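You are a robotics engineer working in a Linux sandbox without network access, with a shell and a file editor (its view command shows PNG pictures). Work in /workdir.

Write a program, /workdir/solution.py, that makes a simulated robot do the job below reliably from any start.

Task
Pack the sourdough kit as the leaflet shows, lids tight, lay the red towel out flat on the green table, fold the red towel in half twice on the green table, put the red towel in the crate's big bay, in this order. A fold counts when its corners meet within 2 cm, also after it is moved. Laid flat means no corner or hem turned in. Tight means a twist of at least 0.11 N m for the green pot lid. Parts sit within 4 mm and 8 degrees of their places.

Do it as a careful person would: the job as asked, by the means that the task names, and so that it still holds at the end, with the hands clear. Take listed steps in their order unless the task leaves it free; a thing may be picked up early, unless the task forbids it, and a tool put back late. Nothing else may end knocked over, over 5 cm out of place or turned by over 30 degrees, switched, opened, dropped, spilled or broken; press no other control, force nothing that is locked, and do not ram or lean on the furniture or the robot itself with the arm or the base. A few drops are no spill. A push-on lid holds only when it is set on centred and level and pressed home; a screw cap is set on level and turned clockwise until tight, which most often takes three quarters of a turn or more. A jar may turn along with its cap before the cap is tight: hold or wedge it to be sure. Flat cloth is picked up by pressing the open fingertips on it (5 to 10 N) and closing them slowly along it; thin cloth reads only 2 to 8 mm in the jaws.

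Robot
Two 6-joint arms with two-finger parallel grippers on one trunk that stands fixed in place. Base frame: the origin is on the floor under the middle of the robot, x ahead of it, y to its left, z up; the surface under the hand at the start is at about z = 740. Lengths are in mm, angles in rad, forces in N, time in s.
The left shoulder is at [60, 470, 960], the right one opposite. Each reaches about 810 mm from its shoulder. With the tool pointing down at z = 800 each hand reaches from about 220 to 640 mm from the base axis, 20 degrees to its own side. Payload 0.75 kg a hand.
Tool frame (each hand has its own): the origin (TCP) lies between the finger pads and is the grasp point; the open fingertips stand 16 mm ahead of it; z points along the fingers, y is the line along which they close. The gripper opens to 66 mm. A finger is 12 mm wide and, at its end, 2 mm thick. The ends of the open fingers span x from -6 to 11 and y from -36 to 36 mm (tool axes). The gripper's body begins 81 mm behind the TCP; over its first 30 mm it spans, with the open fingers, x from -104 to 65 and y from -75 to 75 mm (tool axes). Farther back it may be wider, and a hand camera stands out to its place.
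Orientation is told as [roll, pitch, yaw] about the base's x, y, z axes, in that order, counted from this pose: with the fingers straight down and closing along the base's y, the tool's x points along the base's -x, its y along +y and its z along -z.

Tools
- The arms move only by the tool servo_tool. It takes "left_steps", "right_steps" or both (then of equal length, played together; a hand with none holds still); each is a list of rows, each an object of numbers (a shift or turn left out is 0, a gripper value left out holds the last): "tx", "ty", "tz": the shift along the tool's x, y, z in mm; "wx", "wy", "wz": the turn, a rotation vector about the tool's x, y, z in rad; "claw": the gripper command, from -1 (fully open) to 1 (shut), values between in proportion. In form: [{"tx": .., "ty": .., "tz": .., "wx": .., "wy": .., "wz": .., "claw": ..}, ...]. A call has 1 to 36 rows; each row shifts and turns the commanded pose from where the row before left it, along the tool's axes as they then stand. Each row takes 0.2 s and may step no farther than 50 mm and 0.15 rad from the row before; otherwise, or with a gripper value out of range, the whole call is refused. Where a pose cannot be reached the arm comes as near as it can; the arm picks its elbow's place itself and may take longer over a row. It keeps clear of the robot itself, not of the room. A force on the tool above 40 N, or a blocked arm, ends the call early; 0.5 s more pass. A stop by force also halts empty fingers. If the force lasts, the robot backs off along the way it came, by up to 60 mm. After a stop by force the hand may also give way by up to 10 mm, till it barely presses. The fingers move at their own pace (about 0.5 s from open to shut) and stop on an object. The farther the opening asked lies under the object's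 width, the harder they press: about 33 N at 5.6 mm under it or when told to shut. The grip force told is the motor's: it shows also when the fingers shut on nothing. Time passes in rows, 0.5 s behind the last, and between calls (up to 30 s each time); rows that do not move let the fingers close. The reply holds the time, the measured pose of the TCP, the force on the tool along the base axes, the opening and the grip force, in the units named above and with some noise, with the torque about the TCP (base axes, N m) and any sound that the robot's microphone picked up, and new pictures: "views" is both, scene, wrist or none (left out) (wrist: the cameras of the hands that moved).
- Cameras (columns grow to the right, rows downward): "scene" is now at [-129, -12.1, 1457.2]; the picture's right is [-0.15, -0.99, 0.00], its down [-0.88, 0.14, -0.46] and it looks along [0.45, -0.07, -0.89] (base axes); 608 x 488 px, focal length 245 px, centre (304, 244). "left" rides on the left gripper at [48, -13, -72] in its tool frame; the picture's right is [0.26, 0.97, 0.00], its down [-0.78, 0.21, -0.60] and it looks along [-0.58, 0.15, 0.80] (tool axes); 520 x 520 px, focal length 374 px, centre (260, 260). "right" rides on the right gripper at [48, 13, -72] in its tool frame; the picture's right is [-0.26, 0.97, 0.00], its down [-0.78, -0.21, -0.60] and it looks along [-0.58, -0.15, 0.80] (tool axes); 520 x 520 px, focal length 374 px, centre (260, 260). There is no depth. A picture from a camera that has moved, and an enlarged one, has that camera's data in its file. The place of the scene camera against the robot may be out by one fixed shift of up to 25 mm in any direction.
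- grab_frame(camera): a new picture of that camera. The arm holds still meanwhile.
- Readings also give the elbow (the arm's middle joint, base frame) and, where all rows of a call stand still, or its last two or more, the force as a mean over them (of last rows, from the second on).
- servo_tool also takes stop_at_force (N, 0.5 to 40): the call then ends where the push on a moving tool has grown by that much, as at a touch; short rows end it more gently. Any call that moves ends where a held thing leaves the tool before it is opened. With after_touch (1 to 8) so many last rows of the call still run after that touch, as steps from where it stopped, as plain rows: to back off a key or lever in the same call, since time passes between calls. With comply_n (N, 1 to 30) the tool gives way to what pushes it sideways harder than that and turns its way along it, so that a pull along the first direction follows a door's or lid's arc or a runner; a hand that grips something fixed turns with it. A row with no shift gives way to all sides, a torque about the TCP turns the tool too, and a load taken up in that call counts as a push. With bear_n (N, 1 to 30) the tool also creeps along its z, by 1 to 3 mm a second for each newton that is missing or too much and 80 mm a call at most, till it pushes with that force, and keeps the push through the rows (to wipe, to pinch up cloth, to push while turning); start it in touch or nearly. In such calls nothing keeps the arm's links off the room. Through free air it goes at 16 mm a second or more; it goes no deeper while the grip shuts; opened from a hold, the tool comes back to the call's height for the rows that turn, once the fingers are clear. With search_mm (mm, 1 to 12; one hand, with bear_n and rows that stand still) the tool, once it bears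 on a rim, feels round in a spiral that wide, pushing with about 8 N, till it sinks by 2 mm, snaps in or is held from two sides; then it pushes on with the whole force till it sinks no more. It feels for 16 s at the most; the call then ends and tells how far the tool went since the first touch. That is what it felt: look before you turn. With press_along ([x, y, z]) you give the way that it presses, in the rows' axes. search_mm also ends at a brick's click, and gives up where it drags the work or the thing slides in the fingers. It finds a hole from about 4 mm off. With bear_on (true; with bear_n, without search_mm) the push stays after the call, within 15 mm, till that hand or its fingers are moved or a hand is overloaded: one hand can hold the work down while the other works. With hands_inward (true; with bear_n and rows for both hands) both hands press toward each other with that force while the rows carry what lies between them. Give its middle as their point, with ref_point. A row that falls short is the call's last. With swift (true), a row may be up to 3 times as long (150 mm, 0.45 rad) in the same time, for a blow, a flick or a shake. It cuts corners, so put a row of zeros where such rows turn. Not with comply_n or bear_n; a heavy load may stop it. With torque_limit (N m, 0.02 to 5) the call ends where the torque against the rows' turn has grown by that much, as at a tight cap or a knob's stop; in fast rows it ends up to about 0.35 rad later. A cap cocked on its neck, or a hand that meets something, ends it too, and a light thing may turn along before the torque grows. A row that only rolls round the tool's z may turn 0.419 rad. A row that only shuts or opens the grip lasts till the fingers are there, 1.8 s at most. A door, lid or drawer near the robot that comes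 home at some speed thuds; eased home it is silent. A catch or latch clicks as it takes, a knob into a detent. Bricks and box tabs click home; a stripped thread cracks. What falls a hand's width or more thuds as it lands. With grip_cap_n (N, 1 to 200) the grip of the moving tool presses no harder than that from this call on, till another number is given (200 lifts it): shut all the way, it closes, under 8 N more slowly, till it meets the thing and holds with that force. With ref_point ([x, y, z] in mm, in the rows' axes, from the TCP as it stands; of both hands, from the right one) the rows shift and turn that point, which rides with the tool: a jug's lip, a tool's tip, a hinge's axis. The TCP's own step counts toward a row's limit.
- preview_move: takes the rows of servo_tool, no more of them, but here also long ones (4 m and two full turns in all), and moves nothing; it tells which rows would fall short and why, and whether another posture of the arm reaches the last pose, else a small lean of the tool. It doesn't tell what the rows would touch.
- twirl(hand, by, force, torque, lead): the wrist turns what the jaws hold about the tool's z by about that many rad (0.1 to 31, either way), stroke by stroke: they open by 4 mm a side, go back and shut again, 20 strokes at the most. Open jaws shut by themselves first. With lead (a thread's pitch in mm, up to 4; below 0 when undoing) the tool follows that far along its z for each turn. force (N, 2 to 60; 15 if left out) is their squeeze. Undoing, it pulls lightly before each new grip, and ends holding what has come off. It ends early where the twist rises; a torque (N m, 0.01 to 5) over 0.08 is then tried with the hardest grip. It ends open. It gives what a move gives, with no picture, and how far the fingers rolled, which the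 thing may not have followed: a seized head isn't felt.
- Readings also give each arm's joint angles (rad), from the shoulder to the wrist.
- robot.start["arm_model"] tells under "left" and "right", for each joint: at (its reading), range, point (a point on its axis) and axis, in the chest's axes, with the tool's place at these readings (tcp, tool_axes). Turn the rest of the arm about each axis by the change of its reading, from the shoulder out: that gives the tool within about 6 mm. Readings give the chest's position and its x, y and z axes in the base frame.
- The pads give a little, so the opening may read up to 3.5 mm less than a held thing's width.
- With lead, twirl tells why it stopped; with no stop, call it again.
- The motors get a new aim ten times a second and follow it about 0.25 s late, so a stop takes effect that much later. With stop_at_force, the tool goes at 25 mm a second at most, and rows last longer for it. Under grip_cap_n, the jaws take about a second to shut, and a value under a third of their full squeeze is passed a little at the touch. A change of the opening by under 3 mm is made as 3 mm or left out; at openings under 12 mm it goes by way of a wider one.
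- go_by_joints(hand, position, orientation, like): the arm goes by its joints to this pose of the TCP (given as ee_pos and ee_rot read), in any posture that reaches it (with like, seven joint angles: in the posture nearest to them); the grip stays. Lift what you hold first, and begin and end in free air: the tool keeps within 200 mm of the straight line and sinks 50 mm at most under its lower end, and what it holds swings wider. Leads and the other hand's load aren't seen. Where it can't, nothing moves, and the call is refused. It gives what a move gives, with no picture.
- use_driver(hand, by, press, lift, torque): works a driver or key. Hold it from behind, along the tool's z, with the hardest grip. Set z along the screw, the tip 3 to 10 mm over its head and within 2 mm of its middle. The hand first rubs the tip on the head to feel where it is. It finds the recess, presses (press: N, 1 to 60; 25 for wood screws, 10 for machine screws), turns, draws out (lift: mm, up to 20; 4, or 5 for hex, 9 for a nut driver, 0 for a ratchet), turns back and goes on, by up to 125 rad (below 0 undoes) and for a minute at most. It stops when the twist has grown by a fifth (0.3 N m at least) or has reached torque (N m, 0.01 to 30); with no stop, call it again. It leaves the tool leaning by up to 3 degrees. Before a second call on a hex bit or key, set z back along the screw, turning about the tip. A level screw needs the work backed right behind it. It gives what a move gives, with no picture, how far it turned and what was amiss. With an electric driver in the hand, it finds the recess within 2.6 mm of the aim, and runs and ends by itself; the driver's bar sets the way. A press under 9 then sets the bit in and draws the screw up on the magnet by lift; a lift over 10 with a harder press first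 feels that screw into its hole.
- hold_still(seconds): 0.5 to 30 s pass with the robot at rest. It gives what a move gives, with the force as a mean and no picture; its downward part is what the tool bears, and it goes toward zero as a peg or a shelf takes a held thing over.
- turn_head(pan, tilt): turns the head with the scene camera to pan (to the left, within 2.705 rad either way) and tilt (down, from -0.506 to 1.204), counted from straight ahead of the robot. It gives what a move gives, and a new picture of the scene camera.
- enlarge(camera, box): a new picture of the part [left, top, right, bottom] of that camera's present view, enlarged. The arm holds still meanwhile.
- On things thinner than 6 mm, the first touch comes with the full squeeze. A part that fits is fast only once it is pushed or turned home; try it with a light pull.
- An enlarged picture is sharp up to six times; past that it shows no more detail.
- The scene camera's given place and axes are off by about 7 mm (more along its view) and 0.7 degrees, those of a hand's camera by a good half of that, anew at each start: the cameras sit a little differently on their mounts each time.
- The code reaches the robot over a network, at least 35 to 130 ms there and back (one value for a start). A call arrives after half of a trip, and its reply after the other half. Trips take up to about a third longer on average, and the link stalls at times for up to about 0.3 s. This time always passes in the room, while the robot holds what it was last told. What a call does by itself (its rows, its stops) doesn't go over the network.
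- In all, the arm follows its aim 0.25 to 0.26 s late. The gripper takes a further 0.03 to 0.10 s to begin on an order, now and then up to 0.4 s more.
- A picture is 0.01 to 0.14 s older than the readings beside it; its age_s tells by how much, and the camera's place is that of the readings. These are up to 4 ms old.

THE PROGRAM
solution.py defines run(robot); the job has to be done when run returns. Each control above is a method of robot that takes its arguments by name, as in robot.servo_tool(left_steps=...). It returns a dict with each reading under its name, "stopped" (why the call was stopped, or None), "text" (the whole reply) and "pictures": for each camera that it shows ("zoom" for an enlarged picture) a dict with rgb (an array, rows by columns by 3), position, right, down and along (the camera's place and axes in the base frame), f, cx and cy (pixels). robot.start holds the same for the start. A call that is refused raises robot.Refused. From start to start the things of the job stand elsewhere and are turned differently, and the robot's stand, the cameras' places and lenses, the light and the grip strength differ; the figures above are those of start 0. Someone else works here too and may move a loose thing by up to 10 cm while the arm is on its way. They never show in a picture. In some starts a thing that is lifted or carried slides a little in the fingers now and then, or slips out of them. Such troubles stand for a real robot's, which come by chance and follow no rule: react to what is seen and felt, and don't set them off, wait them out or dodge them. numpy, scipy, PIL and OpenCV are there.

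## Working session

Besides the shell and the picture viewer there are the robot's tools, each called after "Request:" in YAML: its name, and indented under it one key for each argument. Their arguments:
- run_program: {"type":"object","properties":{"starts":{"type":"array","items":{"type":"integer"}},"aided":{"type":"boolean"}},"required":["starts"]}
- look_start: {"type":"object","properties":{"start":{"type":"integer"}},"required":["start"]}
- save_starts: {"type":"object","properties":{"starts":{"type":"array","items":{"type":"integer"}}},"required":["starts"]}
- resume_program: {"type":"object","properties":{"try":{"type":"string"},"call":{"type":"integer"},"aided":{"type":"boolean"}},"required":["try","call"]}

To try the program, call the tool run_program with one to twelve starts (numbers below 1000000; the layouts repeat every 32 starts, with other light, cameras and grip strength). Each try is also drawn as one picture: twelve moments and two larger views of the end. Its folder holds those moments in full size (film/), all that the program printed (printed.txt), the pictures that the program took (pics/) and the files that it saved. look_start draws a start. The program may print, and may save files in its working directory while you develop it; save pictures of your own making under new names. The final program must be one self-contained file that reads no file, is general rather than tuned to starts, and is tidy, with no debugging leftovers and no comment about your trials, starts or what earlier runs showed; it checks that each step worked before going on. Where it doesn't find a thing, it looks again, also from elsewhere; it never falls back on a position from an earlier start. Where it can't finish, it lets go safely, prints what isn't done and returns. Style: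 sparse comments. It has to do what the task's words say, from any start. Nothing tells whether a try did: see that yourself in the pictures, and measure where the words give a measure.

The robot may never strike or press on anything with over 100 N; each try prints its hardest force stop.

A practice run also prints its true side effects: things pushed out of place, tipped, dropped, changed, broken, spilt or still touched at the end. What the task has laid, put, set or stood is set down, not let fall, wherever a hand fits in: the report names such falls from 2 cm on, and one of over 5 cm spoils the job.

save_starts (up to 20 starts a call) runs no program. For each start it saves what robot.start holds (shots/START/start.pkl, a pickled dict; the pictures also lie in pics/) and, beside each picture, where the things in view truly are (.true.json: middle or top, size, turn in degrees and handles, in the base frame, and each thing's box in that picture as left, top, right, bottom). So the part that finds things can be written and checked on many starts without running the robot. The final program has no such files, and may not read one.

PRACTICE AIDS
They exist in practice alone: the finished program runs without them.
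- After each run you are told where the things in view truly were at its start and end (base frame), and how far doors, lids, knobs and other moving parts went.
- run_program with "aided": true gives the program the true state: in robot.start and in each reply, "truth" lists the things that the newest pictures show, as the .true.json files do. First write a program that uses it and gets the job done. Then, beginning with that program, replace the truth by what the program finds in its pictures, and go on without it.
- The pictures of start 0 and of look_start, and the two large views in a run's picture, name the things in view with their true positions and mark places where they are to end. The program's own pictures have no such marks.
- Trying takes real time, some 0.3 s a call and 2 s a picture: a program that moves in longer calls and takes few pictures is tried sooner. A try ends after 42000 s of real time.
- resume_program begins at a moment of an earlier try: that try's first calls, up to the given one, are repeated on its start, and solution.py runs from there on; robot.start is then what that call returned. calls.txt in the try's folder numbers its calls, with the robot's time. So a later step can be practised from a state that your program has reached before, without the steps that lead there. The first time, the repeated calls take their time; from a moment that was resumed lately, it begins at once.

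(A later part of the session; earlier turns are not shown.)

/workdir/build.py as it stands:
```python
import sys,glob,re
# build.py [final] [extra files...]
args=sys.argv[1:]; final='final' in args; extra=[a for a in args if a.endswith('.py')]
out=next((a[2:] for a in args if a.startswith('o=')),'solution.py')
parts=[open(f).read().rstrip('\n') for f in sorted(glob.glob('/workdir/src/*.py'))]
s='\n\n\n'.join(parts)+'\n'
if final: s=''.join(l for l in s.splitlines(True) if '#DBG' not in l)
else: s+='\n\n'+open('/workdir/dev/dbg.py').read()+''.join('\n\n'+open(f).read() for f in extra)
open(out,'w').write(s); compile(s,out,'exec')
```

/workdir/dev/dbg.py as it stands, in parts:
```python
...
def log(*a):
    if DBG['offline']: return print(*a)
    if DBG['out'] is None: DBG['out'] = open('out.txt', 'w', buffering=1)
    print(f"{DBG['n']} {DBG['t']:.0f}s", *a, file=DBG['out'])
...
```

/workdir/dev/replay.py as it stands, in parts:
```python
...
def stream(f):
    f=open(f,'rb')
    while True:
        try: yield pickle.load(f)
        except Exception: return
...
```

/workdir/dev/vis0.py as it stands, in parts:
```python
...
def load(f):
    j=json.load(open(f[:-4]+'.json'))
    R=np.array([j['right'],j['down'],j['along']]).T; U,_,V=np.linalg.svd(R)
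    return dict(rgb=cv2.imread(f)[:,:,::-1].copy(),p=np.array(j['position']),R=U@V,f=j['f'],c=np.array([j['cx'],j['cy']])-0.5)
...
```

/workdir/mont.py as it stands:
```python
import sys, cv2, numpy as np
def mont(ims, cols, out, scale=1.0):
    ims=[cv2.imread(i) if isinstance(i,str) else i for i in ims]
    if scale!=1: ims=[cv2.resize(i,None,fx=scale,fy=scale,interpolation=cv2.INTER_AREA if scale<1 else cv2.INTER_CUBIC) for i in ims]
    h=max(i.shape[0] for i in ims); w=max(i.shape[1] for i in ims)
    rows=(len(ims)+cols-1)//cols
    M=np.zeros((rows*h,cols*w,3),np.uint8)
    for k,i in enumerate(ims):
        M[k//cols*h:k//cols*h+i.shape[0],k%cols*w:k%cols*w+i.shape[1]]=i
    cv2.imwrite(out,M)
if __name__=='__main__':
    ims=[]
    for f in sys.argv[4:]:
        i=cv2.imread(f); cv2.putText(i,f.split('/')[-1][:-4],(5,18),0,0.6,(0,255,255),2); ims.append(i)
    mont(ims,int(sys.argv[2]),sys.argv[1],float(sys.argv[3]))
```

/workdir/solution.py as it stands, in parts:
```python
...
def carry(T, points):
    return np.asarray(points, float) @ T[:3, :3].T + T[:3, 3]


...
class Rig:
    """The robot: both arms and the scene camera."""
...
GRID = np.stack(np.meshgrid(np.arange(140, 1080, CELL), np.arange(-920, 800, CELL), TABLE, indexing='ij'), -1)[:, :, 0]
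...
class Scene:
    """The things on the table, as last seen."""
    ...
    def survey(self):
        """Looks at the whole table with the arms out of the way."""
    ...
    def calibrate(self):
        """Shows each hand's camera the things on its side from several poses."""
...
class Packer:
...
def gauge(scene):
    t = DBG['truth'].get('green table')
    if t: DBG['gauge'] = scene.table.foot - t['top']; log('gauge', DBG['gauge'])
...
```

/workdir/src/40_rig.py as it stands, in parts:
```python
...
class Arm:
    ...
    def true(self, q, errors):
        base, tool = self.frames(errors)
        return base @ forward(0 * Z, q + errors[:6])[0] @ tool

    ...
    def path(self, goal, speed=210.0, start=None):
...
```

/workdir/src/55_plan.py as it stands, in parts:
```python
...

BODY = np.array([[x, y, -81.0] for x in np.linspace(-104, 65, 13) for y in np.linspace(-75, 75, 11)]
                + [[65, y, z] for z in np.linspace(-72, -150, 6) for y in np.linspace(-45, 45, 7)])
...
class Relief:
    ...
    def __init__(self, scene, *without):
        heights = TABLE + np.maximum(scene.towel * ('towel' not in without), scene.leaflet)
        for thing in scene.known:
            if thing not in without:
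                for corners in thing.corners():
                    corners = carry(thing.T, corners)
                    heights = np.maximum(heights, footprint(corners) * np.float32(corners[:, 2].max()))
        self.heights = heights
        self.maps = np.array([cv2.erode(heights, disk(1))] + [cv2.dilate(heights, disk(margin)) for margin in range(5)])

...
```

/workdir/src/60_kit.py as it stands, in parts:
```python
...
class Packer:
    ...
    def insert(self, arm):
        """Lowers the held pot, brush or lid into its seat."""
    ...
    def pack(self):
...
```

```bash
cd /workdir && cat src/60_kit.py
```

```text
# ---------------------------------------------------------------- packing the kit

HALF_TURN = pose(R=spin(np.pi * Z))
CRATE_CORNERS = np.array([[-126, -195, 0], [126, -195, 0], [126, 195, 0], [-126, 195, 0.0]])
LEANS = np.array([0, 10, 20, 27, 34, 40, 46]) * DEG
HOLE_DEPTH = Crate.DECK - Crate.FLOOR


def holding(part, lean):
    """The pose of a round part in the tool frame when it is held at that lean."""
    height = 7 + 2 * np.sin(abs(lean)) if part.height < 20 else max(part.height - 20, 27.5)
    R = downward(0, lean)
    return inverse(pose(height * Z - R @ PAD, R))


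def holding_blade(lean):
    """The same for the scraper, held by one end; below 0 the hand's camera is on top."""
    R = downward(np.pi * (lean < 0), lean * DEG)
    return inverse(pose([-28, 0, 46] - R @ PAD, R))


def dragged(C, point, by):
    """Where a crate at C comes to when it is dragged a short way by a point of it."""
    centre = carry(C, -30 * Y)
    lever = np.cross(Z, carry(C, point) - centre) / 160
    shift = np.linalg.solve(np.eye(3) + np.outer(lever, lever), by)
    return pose(centre + shift, spin(lever @ shift / 160 * Z)) @ pose(-centre) @ C


class Packer:
    def __init__(self, rig, scene):
        self.rig, self.scene = rig, scene

    def seat(self, part):
        return self.scene.crate.T @ part.seat

    def relief(self, part):
        """What is in the way of the hand that moves this part."""
        return Relief(self.scene, part, *[pot for pot, lid in zip(self.scene.pots, self.scene.lids) if lid is part])

    def transfer(self, relief, arm, part, source, target):
        """The cost and the hold of the arm's best way to take the part from one place to the other."""
        best, leans = (np.inf, None), LEANS
        if target[2, 3] > TABLE + 1:
            leans = LEANS[:1] if part is self.scene.lids[0] else LEANS[:4]
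        for lean in leans:
            hold, cost = holding(part, lean), 40 * lean
            for place, opening in ((target, part.width + 10), (source, part.width + 22)):
                if cost < best[0]:
                    cost += relief.best_pose(arm, place, hold, min(opening, OPEN))[0]
            best = min(best, (cost, hold), key=first)
        return best

    def free_spots(self, relief, room, count=40):
        """Free places on the table, those first that both arms reach best."""
        free = (relief.heights < TABLE + 1) & self.scene.on_table(GRID, 10)
        space = ndimage.distance_transform_edt(free)[::4, ::4] * CELL
        spots, space = GRID[::4, ::4][space > room], space[space > room]
        beyond = [np.maximum(norm((spots - arm.shoulder)[:, :2], axis=1) - 570, 0) for arm in self.rig.arms]
        spots = spots[np.argsort(beyond[0] + 1.3 * beyond[1] - 2 * np.minimum(space, room + 25))]
        for _ in range(count):
            if len(spots):
                yield standing(spots[0])
                spots = spots[norm(spots - spots[0], axis=1) > 30]

    def next_hop(self, part):
        """The arm, the hold and the place (None for its seat) of the part's next move."""
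        relief, right = self.relief(part), self.rig.right
        cost, hold = self.transfer(relief, right, part, part.T, self.seat(part))
        options = [(cost, right, hold, None)]
        for spot in self.free_spots(relief, part.radius + 14):
            if len(options) > 10 or cost < 45:
                break
            onward = self.transfer(relief, right, part, spot, self.seat(part))[0]
            if onward == np.inf:
                onward = norm((spot[:3, 3] - right.shoulder)[:2]) - 400
                if onward > norm((part.foot - right.shoulder)[:2]) - 440:
                    continue
            for arm in self.rig.arms:
                effort, hold = self.transfer(relief, arm, part, part.T, spot)
                if hold is not None and norm(spot[:3, 3] - part.foot) > 30:
                    options.append((35 + effort + onward, arm, hold, spot))
        cost, arm, hold, spot = min(options, key=first)
        if hold is None:
            raise Trouble(f'no hand can take the {part.name}')
        log('hop', part.name, part.foot, arm.side, 'lean %.0f' % (180 - tilt(hold) / DEG), 'to', spot if spot is None else spot[:3, 3], 'cost %.0f' % cost)  #DBG
        return arm, hold, spot

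    def take(self, arm, part, hold):
        is_blade = part is self.scene.scraper
        opening = min(part.width + 22, OPEN)
        self.rig.park([other for other in self.rig.arms if other is not arm])
        for _ in range(3):
            before = part.T
            T = Relief(self.scene, part).best_pose(arm, part.T, hold, opening, 2 if is_blade else 24)[1]
            if T is None:
                raise Trouble(f'the {part.name} cannot be reached')
            rise = part.top + 14 - carry(T, TIP)[2]
            arm.grip(opening)
            Relief(self.scene).travel(arm, shifted(T, rise * Z))
            if self.scene.sight(arm, part)[part] < 0.2:
                raise Trouble(f'the {part.name} is no longer where it was')
            T = part.T @ inverse(before) @ T if is_blade else shifted(T, part.foot - before[:3, 3])
            if norm(part.foot - before[:3, 3]) < 7:
                break
        else:
            raise Trouble(f'the {part.name} keeps moving')
        truth(part)  #DBG
        arm.go(shifted(T, (rise - 6) * Z), shifted(T, 14 * Z), speed=70)
        if arm.lower(T, stride=5, push=8) > 5:
            raise Trouble(f'the fingers do not pass the {part.name}')
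        if arm.miss(T)[2] < -2.5:
            arm.go(T, speed=20, rest=1)
        log('taking', part.name, arm.miss(T))  #DBG
        self.clasp(arm, part)
        arm.go(shifted(T, 18 * Z), speed=50)
        arm.check_load()

    def clasp(self, arm, part):
        hold = inverse(arm.tool) @ part.T
        arm.grip(part.width + 9)
        arm.grip(0, 3)
        log('took', part.name, arm.width)  #DBG
        if not max(part.width - 6, 1) < arm.width < part.width + 3:
            raise Trouble(f'the fingers missed the {part.name}')
        if part is self.scene.scraper:
            across = hold[:3, 1]
            hold = pose(R=spin(np.cross(across, np.sign(across[1]) * Y))) @ hold
        hold[1, 3] = 0
        arm.load, arm.hold = part, hold

    def release(self, arm, away=40 * Z):
        if arm.load:
            arm.load.T = arm.tool @ arm.hold
        arm.load = None
        arm.grip(min(arm.width + 11, OPEN), 2)
        arm.go(shifted(arm.tool, away), speed=120)

    def put_down(self, arm, spot):
        part = arm.load
        relief = Relief(self.scene, part)
        T = relief.best_pose(arm, spot, arm.hold, part.width + 8)[1]
        if T is None:
            raise Trouble(f'no room to set the {part.name} down')
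        relief.travel(arm, shifted(T, 16 * Z))
        self.scene.sight(arm)
        T = upright(T @ arm.hold, spot[:3, 3]) @ inverse(arm.hold)
        arm.go(shifted(T, 7 * Z), speed=50)
        arm.lower(shifted(T, -2 * Z), arm.hold[:3, 3], stride=4, push=5)
        log('put', part.name, arm.miss(T))  #DBG
        self.release(arm)
        truth(part)  #DBG
        part.T = standing(part.foot)

    def over_seat(self, arm, height):
        """Brings the held part over its seat and looks at both; returns the tool pose that seats it."""
        part, crate = arm.load, self.scene.crate
        for _ in range(4):
            relief, before = self.relief(part), crate.T
            T = relief.best_pose(arm, self.seat(part), arm.hold, part.width + 8, 2 if part is self.scene.scraper else 24)[1]
            if T is None:
                raise Trouble(f'the seat of the {part.name} cannot be reached')
            if norm(arm.miss(T)[:2]) < 15:
                arm.go(shifted(arm.tool, (height - arm.miss(T)[2]) * Z), shifted(T, height * Z), speed=70, rest=2)
                arm.check_load()
            else:
                Relief(self.scene, part).travel(arm, shifted(T, height * Z))
            if self.scene.sight(arm, crate)[crate] < 0.5:
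                self.scene.follow_moved_crate()
            elif norm(self.seat(part)[:3, 3] - carry(before, part.seat[:3, 3])) < 8:
                truth(part)  #DBG
                return crate.T @ inverse(before) @ T
        raise Trouble('the crate keeps moving')

    def insert(self, arm):
        """Lowers the held pot, brush or lid into its seat."""
        part = arm.load
        depth = 11 if part in self.scene.lids else HOLE_DEPTH
        for attempt in range(6):
            T = self.over_seat(arm, depth + 22)
            T = upright(T @ arm.hold, self.seat(part)[:3, 3]) @ inverse(arm.hold)
            goal = shifted(T, 1.1 * (attempt > 1) * heading(2.5 * attempt) - 2 * Z)
            arm.go(shifted(goal, (depth + 15) * Z), speed=50)
            left = arm.lower(goal, arm.hold[:3, 3], push=5.5, gate=depth + 2) - 2
            log('inserted', part.name, attempt, '%.1f' % left)  #DBG
            seated(self, part)  #DBG
            arm.check_load()
            if left < depth - 4:
                return
        raise Trouble(f'the {part.name} does not go into its seat')

    def push(self, arm, forces):
        """Presses down ever harder till a lid snaps on; tells whether it did."""
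        start = arm.aim = arm.tool
        for force in forces:
            if 'snap' in self.rig.sounds or not arm.press(force, start):
                break
            log('  press', force, arm.miss(start), self.rig.reply['right_ft_force'])  #DBG
            if arm.miss(start)[2] < -5:
                break
        arm.press(0, arm.tool)
        return 'snap' in self.rig.sounds

    def press_lid(self, arm):
        """Presses the lid home, first as it is held, then with the shut fingertips."""
        part = arm.load
        snapped = self.push(arm, (8, 14, 20))
        seated(self, part)  #DBG
        self.release(arm, 32 * Z)
        if not snapped:
            arm.grip(0)
            T = shifted(arm.tool, carry(self.seat(part), part.height * Z) - carry(arm.tool, TIP))
            arm.go(shifted(T, 12 * Z), speed=50)
            arm.lower(T, push=4)
            snapped = self.push(arm, (14, 20, 25, 30, 34))
            seated(self, part)  #DBG
            arm.go(shifted(T, 40 * Z), speed=120)
        if not snapped:
            raise Trouble(f'the {part.name} does not snap on')

    def screw_lid(self, arm):
        """Turns the lid on, bearing down so that the pot stays put."""
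        part = arm.load
        for stroke in range(3):
            start = arm.aim = arm.tool
            arm.press(12 + 3 * stroke, start)
            tight = False
            while arm.angles[5] < 2.3 and not tight:
                r = arm.roll(0.42)
                t = DBG['truth']  #DBG
                log('  turn %.2f' % arm.angles[5], arm.miss(start, 0 * Z), r['right_ft_force'], r['right_ft_torque'][2], '%.0f' % (1000 * (backward(arm.shoulder, arm.command) - arm.angles)[5]), [(t[n]['yaw'], t[n]['foot_top_z'][0], t[n]['tilt']) for n in ('green pot lid', 'starter pot') if n in t])  #DBG
                tight = abs(r['right_ft_torque'][2]) > 0.5
            arm.aim = arm.tool
            arm.press(0, arm.tool)
            if tight or stroke == 2:
                break
            arm.grip(OPEN)
            T = upright(arm.tool @ arm.hold, self.seat(part)[:3, 3] + 2 * Z) @ inverse(arm.hold)
            arm.go(shifted(arm.tool, 20 * Z), speed=80)
            arm.roll(-2.6 - arm.angles[5], 0.35)
            T = downward(bearing(-arm.tool[:3, 0]))
            T = pose(self.seat(part)[:3, 3] + 9 * Z - T @ (1, 0, PAD[2]), T)
            arm.go(shifted(T, 14 * Z), speed=60)
            arm.lower(T, stride=4)
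            log('  regrasp', arm.miss(T))  #DBG
            arm.grip(0, 3)
        seated(self, part)  #DBG
        self.release(arm)

    def blade_hold(self, arm, place):
        relief = Relief(self.scene, self.scene.scraper)
        return min(((relief.best_pose(arm, place, hold, 26, 2)[0], hold) for hold in map(holding_blade, (43, -38))), key=first)

    def pass_scraper(self):
        """The left hand takes the scraper by one end and passes it to the right."""
        scene, left, right = self.scene, self.rig.left, self.rig.right
        part = scene.scraper
        relief = Relief(scene, part)
        holds = self.blade_hold(left, part.T)[1], self.blade_hold(right, self.seat(part))[1]
        self.take(left, part, holds[0])
        place = standing((390, 0), np.pi / 2, TABLE)
        place[2, 3] += max(relief.depths(carry(place, next(part.corners())))[-1] + 25, 80)
        relief.travel(left, min((place @ turn @ inverse(left.hold) for turn in (pose(), HALF_TURN)), key=lambda T: T[1, 2]))
        scene.check_blade(left)
        T = max((part.T @ turn @ inverse(holds[1]) for turn in (pose(), HALF_TURN)), key=lambda T: T[1, 2])
        right.grip(34)
        relief.travel(right, T @ pose(-70 * Z))
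        left.check_load()
        right.go(T @ pose(-25 * Z), speed=70)
        right.go(T, speed=40, rest=1)
        log('handover', right.miss(T))  #DBG
        part.T = left.tool @ left.hold
        self.clasp(right, part)
        self.release(left, -70 * left.tool[:3, 2])
        scene.check_blade(right)
        self.rig.park([left])

    def slot_in(self, arm):
        """Sets the scraper into the slot at a slant, the corner under the fingers first."""
        part = arm.load
        for aside in (0, 0, 1, -1, 0, 1.8, -1.8, .5, -.5, 0):
            self.over_seat(arm, HOLE_DEPTH + 30)
            self.scene.check_blade(arm)
            seat = self.seat(part)
            T = (seat if seat[:3, 0] @ part.T[:3, 0] > 0 else seat @ HALF_TURN) @ inverse(arm.hold)
            ahead = unit(T[:3, 2] * (1, 1, 0))
            across = np.cross(ahead, Z)
            corner = seat[:3, 3] - 40 * ahead
            point = carry(inverse(T), corner)
            slanted = pose(corner, spin(9 * DEG * across) @ T[:3, :3]) @ pose(-point)
            goal = shifted(slanted, 3 * ahead + aside * across + (HOLE_DEPTH - 5) * Z)
            arm.go(shifted(goal, 20 * Z), speed=50)
            left = arm.lower(goal, point, gate=5)
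            log('corner', aside, '%.1f' % left)  #DBG
            if left < 2 and arm.lower(shifted(slanted, 1.5 * Z), point) < 3:
                arm.go(shifted(T, 2 * Z), speed=20, touching=True)
                return
            seated(self, part)  #DBG
        raise Trouble('the scraper does not go into its slot')

    def reach_gap(self, C):
        """How far the holes of a crate at C lie outside the right arm's easy reach."""
        holes = norm((carry(C, [(x, y, 0) for x, y, _ in Crate.HOLES]) - self.rig.right.shoulder)[:, :2], axis=1)
        return max(holes[0] - 555, holes.max() - 580, 290 - holes.min(), 0)

    def shortfall(self, C):
        """The same, and how nearly the slot points at the shoulder, which would leave the wrist straight."""
        askew = abs(C[:3, 1] @ heading(self.rig.right.radial(carry(C, Crate.SLOT))))
        return self.reach_gap(C) + 120 * max(0.55 - askew, 0) * (self.scene.scraper not in self.scene.packed)

    def crate_is_handy(self):
        scraper = self.scene.scraper
        return self.reach_gap(self.scene.crate.T) < 12 and (
            scraper in self.scene.packed or self.blade_hold(self.rig.right, self.seat(scraper))[0] < 32)

    def plan_drag(self, shortfall):
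        """The tool poses of the drag by a wall that best makes up the crate's shortfall."""
        scene, arm = self.scene, self.rig.right
        relief, whole = Relief(scene, scene.crate, *scene.packed), Relief(scene, scene.crate)
        rim = np.vstack([line(a, b, Z, 10)[:, 0] for a, b in zip(CRATE_CORNERS, np.roll(CRATE_CORNERS, 1, 0))])
        walls = [(x, 192.5, 0) for x in (-85, -40, 0, 40, 85)] + [(x, y, 90) for x in (-123.5, 123.5) for y in (-30, 20, 90, 155)]
        room = max(relief.depths(carry(scene.crate.T, rim) + Z)[1], 0)
        options = []
        for (x, y, yaw), half in itertools.product(walls, (0, 180)):
            grasp = pose((x, y, 26), downward((yaw + half) * DEG)) @ pose(-PAD)
            effort = whole.cost(arm, scene.crate.T @ grasp, hand_points(34))
            for way in map(heading, np.arange(0, 360, 20) * DEG) if effort < np.inf else ():
                C, path = scene.crate.T, [scene.crate.T @ grasp]
                for distance in range(15, 230, 15):
                    C = dragged(C, (x, y, 0), 15 * way)
                    path = path + [C @ grasp]
                    if (not scene.on_table(carry(C, CRATE_CORNERS), -12).all() or arm.strain(path[-1]) > 0.8
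                            or relief.depths(carry(C, rim) + Z)[1] > room):
                        break
                    pushed = way @ unit(carry(C, -30 * Y) - path[-1][:3, 3])
                    options.append((effort / 2 + distance * (1.3 + 0.3 * pushed) + 6 * shortfall(dragged(C, (x, y, 0), -12 * way)), path))
        if not options:
            raise Trouble('the crate cannot be drawn nearer')
        return min(options, key=first)[1]

    def drag_crate(self, shortfall):
        scene, arm, crate = self.scene, self.rig.right, self.scene.crate
        path, before = self.plan_drag(shortfall), crate.T
        log('drag', path[0][:3, 3], tw(gap(path[0], path[-1])), shortfall(crate.T), shortfall(path[-1] @ inverse(path[0]) @ crate.T), 'crate to', (path[-1] @ inverse(path[0]) @ crate.T)[:3, 3])  #DBG
        arm.grip(34)
        Relief(scene).travel(arm, shifted(path[0], 40 * Z))
        if scene.sight(arm, crate)[crate] < 0.3 or norm(crate.foot - before[:3, 3]) > 10:
            raise Trouble('the crate is no longer where it was')
        path = [crate.T @ inverse(before) @ T for T in path]
        arm.go(shifted(path[0], 12 * Z), speed=70)
        if arm.lower(path[0], stride=5, push=8) > 6:
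            raise Trouble('the fingers do not pass the wall of the crate')
        arm.grip(0, 3)
        self.rig.follow({arm: path + [shifted(path[-1], (path[-1] - path[-2])[:3, 3] / 3)]}, touching=True)
        log('drawn', arm.miss(path[-1]), arm.width, self.rig.reply['right_ft_force'])  #DBG
        arm.go(arm.tool, touching=True)
        arm.grip(20)
        self.release(arm)

    def advance(self, part):
        """Takes the part to its seat, by way of the table where one hand cannot do it."""
        arm = self.rig.right
        if part is self.scene.scraper:
            self.pass_scraper()
            self.slot_in(arm)
        else:
            for _ in range(4):
                arm, hold, spot = self.next_hop(part)
                self.take(arm, part, hold)
                if spot is None:
                    break
                self.put_down(arm, spot)
            else:
                raise Trouble(f'the {part.name} cannot be brought to its seat')
            self.rig.sounds = ''
            self.insert(arm)
        if part is self.scene.lids[0]:
            self.screw_lid(arm)
        elif part in self.scene.lids:
            self.press_lid(arm)
        else:
            self.release(arm)
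        log('DONE', part.name)  #DBG
        seated(self, part)  #DBG
        self.scene.packed.append(part)
        self.scene.follow_crate()

    def let_go(self):
        """Sets down whatever the hands hold, and lifts them clear."""
        for arm in self.rig.arms:
            if arm.load:
                relief = Relief(self.scene, arm.load)
                spots = [(relief.best_pose(arm, spot, arm.hold, arm.load.width + 8)[0], spot)
                         for spot in self.free_spots(relief, arm.load.radius + 14)]
                with contextlib.suppress(Trouble, ValueError):
                    self.put_down(arm, min(spots, key=first)[1])
            if arm.load or arm.tool[2, 3] < 860:
                self.release(arm)

    def pack(self):
        scene, drags = self.scene, 0
        for _ in range(len(scene.parts) + 20):
            try:
                waiting = [part for part in scene.parts if part not in scene.packed]
                if not waiting:
                    return
                if drags < 5 and not self.crate_is_handy():
                    drags += 1
                    self.drag_crate(self.shortfall)
                elif waiting[0].T is None:
                    raise Trouble(f'the {waiting[0].name} is not in view')
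                else:
                    self.advance(waiting[0])
            except Trouble as trouble:
                log('TROUBLE', trouble)  #DBG
                truth(waiting[0], True)  #DBG
                self.let_go()
            scene.survey()
            truth(scene.crate)  #DBG
```

```bash
cd /workdir && cat dev/dbg.py dev/x1.py dev/x2.py dev/lib.py dev/replay.py dev/t13.py; ls runs/013_start0 | head -30; ls shots | head -40; ls shots/0 shots/0/pics
```

```text
def draw(view, things, others=(), scale=1):
    I = cv2.resize(np.uint8(view.rgb[..., ::-1] * (0.6 + 0.4 * view.clear[..., None])), None, fx=scale, fy=scale, interpolation=cv2.INTER_CUBIC)
    for t in things:
        if t.T is None: continue
        P, u, n = trace(view, t, others)
        if len(P) < 2: continue
        o, s = probe(view, t.tint, u, n, 2)
        for a, oo, ss in zip(u, o, s):
            cv2.circle(I, tuple(int(x) for x in ((a + .5) * scale - .5) * 16), 14, (255, 255, 0) if ss > .3 and abs(oo) < 1.5 else (0, 0, 255), -1, cv2.LINE_AA, 4)
    return I


import sys as _sys, pickle as _pickle, time as _time, os as _os
np.set_printoptions(precision=1, suppress=True, linewidth=220)
DBG = {'n': 0, 'truth': {}, 't': 0, 'out': None, 'log': None, 'offline': False, 't0': _time.time()}
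TRUE_NAMES = {'crate': 'sourdough kit crate', 'green pot': 'starter pot', 'yellow pot': 'flour pot', 'purple pot': 'seed pot', 'blue pot': 'salt pot', 'brush': 'round flour brush',
              'scraper': 'small bowl scraper', 'green lid': 'green pot lid', 'yellow lid': 'yellow pot lid', 'purple lid': 'purple pot lid', 'blue lid': 'blue pot lid'}
def tw(g): return g * [1, 1, 1, 1 / DEG, 1 / DEG, 1 / DEG]
def log(*a):
    if DBG['offline']: return print(*a)
    if DBG['out'] is None: DBG['out'] = open('out.txt', 'w', buffering=1)
    print(f"{DBG['n']} {DBG['t']:.0f}s", *a, file=DBG['out'])
def record(name, k, r):
    DBG['n'] += 1; DBG['t'] = r.get('time_s', DBG['t'])
    for t in r.get('truth') or []: DBG['truth'][t['name']] = t
    if DBG['offline']: return
    if DBG['log'] is None: DBG['log'] = open('log.pkl', 'wb')
    _pickle.dump((name, k, {a: b for a, b in r.items() if a != 'pictures'}, _time.time() - DBG['t0']), DBG['log']); DBG['log'].flush()
    odd = {a: b for a, b in r.items() if not a.startswith(('left_', 'right_', 'chest', 'head')) and 'joints allow' not in a and 'times; it has' not in a and a != 'taken' and a not in ('pictures', 'text', 'truth', 'time_s') and b is not None}
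    if odd: log('  !', name, odd)
def show(tag, view, things=(), others=()):
    if not DBG['offline']: cv2.imwrite(f"d{DBG['n']:04d}_{tag}.jpg", draw(view, things, others))
def truth(thing, raw=False):
    t = DBG['truth'].get(TRUE_NAMES.get(thing.name, thing.name))
    if raw: return log('  RAW', t)
    if t and thing.T is not None:
        log('  TRUE', thing.name, t['centre'], 'tilt', t['tilt'], 'yaw', t['yaw'], 'est-true', thing.middle - t['centre'] - DBG.get('gauge', 0), 'tilt %.1f' % (tilt(thing.T) / DEG), 'yaw %.1f' % (bearing(thing.T[:3, 0]) / DEG), {k: v for k, v in t.items() if k not in ('name', 'centre', 'size', 'yaw', 'tilt', 'foot_top_z')})
def gauge(scene):
    t = DBG['truth'].get('green table')
    if t: DBG['gauge'] = scene.table.foot - t['top']; log('gauge', DBG['gauge'])
def seated(packer, part):
    t = DBG['truth'].get(TRUE_NAMES.get(part.name, part.name)); c = DBG['truth'].get('sourdough kit crate')
    if t and c:
        C = standing(c['centre'], bearing(packer.scene.crate.T[:3, 0]))
        log('  SEAT', part.name, np.array(t['centre']) - carry(C @ part.seat, part.height / 2 * Z), 'tilt', t['tilt'], 'yaw', t['yaw'], 'z', t['foot_top_z'], 'crate', c['centre'][:2], c['yaw'], 'F', packer.rig.reply['right_ft_force'])
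def run(robot):
    rig = Rig(robot); s = Scene(rig)
    s.survey(); gauge(s)
    s.calibrate()
    p = Packer(rig, s)
    for _ in range(3):
        if p.shortfall(s.crate.T) > 0:
            try: p.draw_crate()
            except Trouble as e: log('TROUBLE', e)
            s.survey(); truth(s.crate)
    for part in (s.scraper, s.pots[0], s.lids[0], s.pots[3], s.lids[3]):
        try:
            if part.T is None: raise Trouble('no ' + part.name)
            p.advance(part)
        except Trouble as e:
            log('TROUBLE', e)
            for a in rig.arms: p.release(a)
        s.survey()
def run(robot):
    rig = Rig(robot)
    a = rig.right
    rng = np.random.default_rng(int(rig.reply['right_ee_pos'][0] * 10))
    point = np.array([2.6, 0, 45.])
    def play(Ts):
        rows = []
        for U in Ts:
            step = gap(pose(), inverse(a.command) @ U)
            a.command = a.command @ nudged(pose(), step)
            rows.append(dict(zip(ROW_KEYS, map(float, step))))
        a.act(rows)
    for trial in range(12):
        for name, share, gain in (('A', 0, 1), ('B', 1, .7), ('C', .5, .9), ('D', .7, .6)):
            P = a.shoulder * (1, 1, 0) + rng.uniform(400, 570) * heading(rng.uniform(-.2, .5)) + 830 * Z
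            T = pose(P, downward(a.radial(P) + rng.uniform(-1, 1), 0))
            a.go(shifted(T, 60 * Z), shifted(T, 18 * Z), rest=1)
            E = [a.miss(T, point)]
            for k, down in enumerate((2.5, 2.5, 2.5, 2.5, 2.5, 8)):
                e = -gain * E[-1] * (1, 1, 0) * (1 if k < 5 else .5)
                w = wrist(a.command); lever = carry(a.command, point) - w
                turn = share * np.cross(lever, e) / (lever @ lever)
                U = pose(w + (1 - share) * e - down * Z, spin(turn) @ a.command[:3, :3]) @ pose(LINKS[4])
                play([U]); E.append(a.miss(T, point))
            log(name, ' '.join('%.2f' % norm(e[:2]) for e in E), '%.2f' % (norm(gap(T, a.tool)[3:5]) / DEG), '%.1f' % (E[-1][2] + 2.5))
import os,sys,glob,json,pickle,time
sys.path.insert(0,'/workdir')
from mont import mont
for f in sorted(glob.glob('/workdir/src/*.py'))+['/workdir/dev/dbg.py']: exec(compile(open(f).read(),f,'exec'))
np.set_printoptions(precision=2,suppress=True,linewidth=200)
def pic(f):
    j=json.load(open(f[:-4]+'.json')); j['rgb']=cv2.imread(f)[:,:,::-1].copy(); return j
def vw(f):
    j=pic(f); return View(j['rgb'],camera_pose(j),j['f'],(j['cx'],j['cy']))
def tw(g): return g*[1,1,1,1/DEG,1/DEG,1/DEG]
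def reading(r,h): return pose(r[h+'_ee_pos'],Rotation.from_euler('xyz',r[h+'_ee_rot']).as_matrix()@np.diag([-1.,1,-1]))
def truthT(t):
    if 'top' in t: return standing(t['top'])
    return standing(t['centre'],t['yaw']*DEG,t['foot_top_z'][0])
DBG['offline']=True
def stream(f):
    f=open(f if f.endswith('.pkl') else f'/workdir/runs/{f}/log.pkl','rb')
    while True:
        try: yield pickle.load(f)
        except Exception: return
import sys,json,pickle,glob,cv2,numpy as np,os
def stream(f):
    f=open(f,'rb')
    while True:
        try: yield pickle.load(f)
        except Exception: return
class End(BaseException): pass
class Replay:
    class Refused(Exception): pass
    def __init__(s,d,start):
        s.d=d; s.log=stream(d+'/log.pkl'); s.n=0; s.pics=[f for f in sorted(glob.glob(d+'/pics/*.png'),key=lambda f:int(os.path.basename(f).split('_')[0])) if '/000_' not in f]
        p=d+'/start.pkl'
        s.start=pickle.load(open(p if os.path.exists(p) else f'/workdir/shots/{start}/start.pkl','rb'))
    def __getattr__(s,name):
        def call(**k):
            try: nm,kk,r,_=next(s.log)
            except StopIteration: raise End
            s.n+=1
            if nm!=name: print('diverged at',s.n,nm,name); raise End
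            r['pictures']={}
            for f in [s.pics.pop(0)] if name in ('grab_frame','enlarge','turn_head') else []:
                j=json.load(open(f[:-4]+'.json')); j['rgb']=cv2.imread(f)[:,:,::-1].copy()
                s.last=f; r['pictures'][f[:-4].split('_')[-1]]=j
            return r
        return call
def replay(run,start,hook,quiet=True,source=None):
    G={'__name__':'sol'}
    src=source or f'/workdir/runs/{run}.py'
    exec(compile(open(src).read(),src,'exec'),G)
    G['DBG']['offline']=True
    if quiet: G['log']=lambda *a:None
    hook(G)
    try: G['run'](Replay(f'/workdir/runs/{run}_start{start}',start))
    except End: pass
    return G
exec(open('/workdir/dev/lib.py').read())
import lay
class Fake:
    def __init__(s,i): s.start=pickle.load(open(f'/workdir/shots/{i}/start.pkl','rb'))
def world(i):
    rig=Rig(Fake(i)); s=Scene(rig); T=lay.truth(i)
    s.table.T=standing(T.get('green table',{'top':[600,-70]})['top'])
    for t in [s.crate,s.rest]+s.parts:
        n=TRUE_NAMES.get(t.name,t.name)
        if n in T: t.T=truthT(T[n])
    if s.rest.T is None: s.rest.T=shifted(s.scraper.T,-6*Z)
    v=vw(f'/workdir/shots/{i}/pics/000_scene.png'); s.find_clutter(v)
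    patch=np.maximum(footprint(np.array(T['red towel']['corners'])),s.towel>0)>0
    s.towel=np.float32(patch*np.minimum(15+1.5*CELL*ndimage.distance_transform_edt(patch),60)); s.leaflet=0*s.towel
    return rig,s,Packer(rig,s)
if __name__=='__main__':
  log=lambda *a:None
  for i in map(int,sys.argv[1:]):
    rig,s,p=world(i); t0=time.time(); out=[i]
    for k in range(4):
        if p.crate_is_handy(): break
        try: path=p.plan_drag(p.shortfall)
        except Trouble as e: out.append(str(e)); break
        b=p.shortfall(s.crate.T); s.crate.T=path[-1]@inverse(path[0])@s.crate.T; g=gap(path[0],path[-1]); out.append('drag %.0f>%.0f (%.0fmm %.0fdeg)'%(b,p.shortfall(s.crate.T),norm(g[:3]),g[5]/DEG))
    r=Relief(s,s.scraper)
    out.append([round(r.best_pose(rig.left,s.scraper.T,holding_blade(l),26,2)[0],0) for l in (43,-38)])
    out.append([round(r.best_pose(rig.right,p.seat(s.scraper),holding_blade(l),26,2)[0],0) for l in (43,-38)])
    s.packed.append(s.scraper); s.follow_crate()
    for part in s.parts[1:]*('hops' in os.environ):
        h=''
        try:
          for k in range(4):
            arm,hold,spot=p.next_hop(part); h+=arm.side[0]+'%.0f'%(180-tilt(hold)/DEG)
            if spot is None: break
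            part.T=spot
        except Trouble as e: h+='FAIL'
        out.append(h); s.packed.append(part); s.follow_crate()
    print(*[str(o).replace('np.float64','') for o in out],'%.0fs'%(time.time()-t0),flush=True)
calls.txt
d0010_survey.jpg
d0012_left.jpg
d0013_right.jpg
d0015_left.jpg
d0016_right.jpg
d0018_left.jpg
d0019_right.jpg
d0021_left.jpg
d0022_right.jpg
d0025_right.jpg
d0042_survey.jpg
d0045_left.jpg
d0054_blade.jpg
d0063_blade.jpg
d0066_right.jpg
d0067_blade.jpg
d0092_survey.jpg
d0095_left.jpg
d0105_left.jpg
d0116_right.jpg
d0126_right.jpg
d0137_right.jpg
d0149_right.jpg
d0178_survey.jpg
d0181_left.jpg
d0190_left.jpg
d0201_right.jpg
d0211_right.jpg
d0235_survey.jpg
0
1
10
11
12
13
14
15
16
17
18
19
2
20
21
22
23
24
25
26
27
28
29
3
30
31
4
5
6
7
8
9
shots/0:
pics
start.pkl

shots/0/pics:
000_left.json
000_left.png
000_left.true.json
000_right.json
000_right.png
000_right.true.json
000_scene.json
000_scene.png
000_scene.true.json
```

View /workdir/start0/pics/000_scene.png

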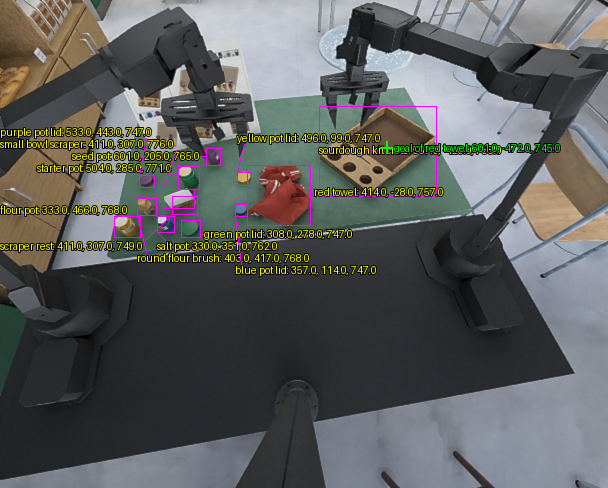

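```bash
cd /workdir && python3 mont.py v/a.png 2 0.55 runs/013_start0/d0010_survey.jpg runs/013_start2/d0010_survey.jpg runs/013_start6/d0010_survey.jpg runs/013_start12/d0010_survey.jpg; cat lay.py; python3 -c "
import json
for t in json.load(open('shots/0/pics/000_scene.true.json')) if isinstance(json.load(open('shots/0/pics/000_scene.true.json')),list) else json.load(open('shots/0/pics/000_scene.true.json'))['things']:
    if 'towel' in t['name'] or 'crate' in t['name']: print(t)
"; tail -5 runs/013_start0/out.txt; python3 - <<'E'
import sys; sys.path.insert(0,'/workdir/dev')
from replay import stream
for s in (0,2,6,12):
    L=list(stream(f'/workdir/runs/013_start{s}/log.pkl')); print(s,len(L),L[-1][2].get('time_s'),L[-1][3])
E
```

```text
import json,numpy as np,pickle
def truth(i):
    T={}
    for c in ('scene','left','right'):
        for t in json.load(open(f'shots/{i}/pics/000_{c}.true.json'))['things']: T.setdefault(t['name'],t)
    return T
if __name__=='__main__':
  for i in range(32):
    T=truth(i)
    c=T['sourdough kit crate']; w=T['red towel']; l=T.get('sourdough kit leaflet',{})
    a=np.radians(c['yaw']); ey=np.array([-np.sin(a),np.cos(a)])
    hole=np.array(c['centre'][:2])-140*ey
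    print(i,'crate',c['centre'],c['yaw'],'holes',hole.round(),'dL',np.linalg.norm(hole-[60,470]).round(),'dR',np.linalg.norm(hole-[60,-470]).round(),'towel',w['centre'],w['top_z'],w['lies_open'],(np.array(w['own_corners'])-w['centre'])[:,:2].tolist(),'leaf',l.get('centre'),l.get('yaw'))
  for i in range(32):
    T=truth(i)
    print(i,[(n.split()[0][:4]+n.split()[-1][:1],*map(int,t['centre'][:2])) for n,t in T.items() if 'pot' in n or 'brush' in n or 'bowl' in n], T['small bowl scraper']['yaw'])
  print(set(n for i in range(32) for n in truth(i)))
{'name': 'sourdough kit crate', 'centre': [567.0, -420.0, 758.0], 'size': [252.0, 390.0, 36.0], 'yaw': -146.0, 'tilt': 0, 'foot_top_z': [740.0, 776.0], 'box': [319, 106, 436, 196]}
{'name': 'red towel', 'centre': [414.0, -28.0, 757.0], 'corners': [[525.0, -1.0, 756.0], [348.0, 95.0, 752.0], [273.0, -49.0, 745.0], [531.0, -96.0, 743.0]], 'top_z': 801.0, 'own_corners': [[471.0, 8.0, 741.0], [531.0, -96.0, 743.0], [353.0, -21.0, 748.0], [348.0, 95.0, 752.0]], 'lies_open': 0.26, 'box': [247, 165, 310, 225]}
{'name': "crate's big bay", 'top': [601.0, -472.0, 745.0], 'size': [236.0, 250.0], 'yaw': -146.0}
335 429s   find purple pot 0.56
335 429s   find blue pot 0.5
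335 429s   find brush 0.88
335 429s   find yellow lid 0.81
335 429s   find purple lid 0.84
0 335 None 902.1989471912384
2 572 None 1413.3625183105469
6 199 None 552.3212261199951
12 814 None 1730.8159124851227
```

```bash
cd /workdir && python3 - <<'E'
s=open('src/55_plan.py').read()
s=s.replace("""        for thing in scene.known:
            if thing not in without:
                for corners in thing.corners():
                    corners = carry(thing.T, corners)
                    heights""","""        heights[GRID[..., 0] < PLATE[0]] = PLATE[1]
        for thing in scene.known:
            if thing not in without:
                for corners in thing.corners():
                    corners = carry(thing.T, corners)
                    heights""")
s=s.replace("""BODY = np""","""PLATE = 200, 833  # front edge and top of the plate that bears the arms
BODY = np""",1)
open('src/55_plan.py','w').write(s)
E
cat > dev/x1.py <<'E'
def run(robot):
    rig = Rig(robot); s = Scene(rig)
    s.survey(); gauge(s)
    s.calibrate()
    p = Packer(rig, s)
    p.pack()
    log('END', [t.name for t in s.packed])
E
python3 build.py dev/x1.py && cp solution.py runs/014.py && hops=1 python3 dev/t13.py 0 3 8
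```

```text
0 [(12.0), (1.0)] [(25.0), (23.0)] l0r10 l20r0 l0r10 l20r0 l0r10 l20r0 l20r0 l20r0 l20r0 8s
3 drag 53>0 (135mm -23deg) [inf, (0.0)] [(10.0), (4.0)] l0r0 r27 l0r0 l10r0 l0r0 l0r0 r34r10 l27r0 r27 6s
8 drag 147>5 (164mm -9deg) [(13.0), (1.0)] [(12.0), (5.0)] l10r10 l0r10 r27 l0r10 r27 l0r0 r27 l0r0 l0r0 5s
```

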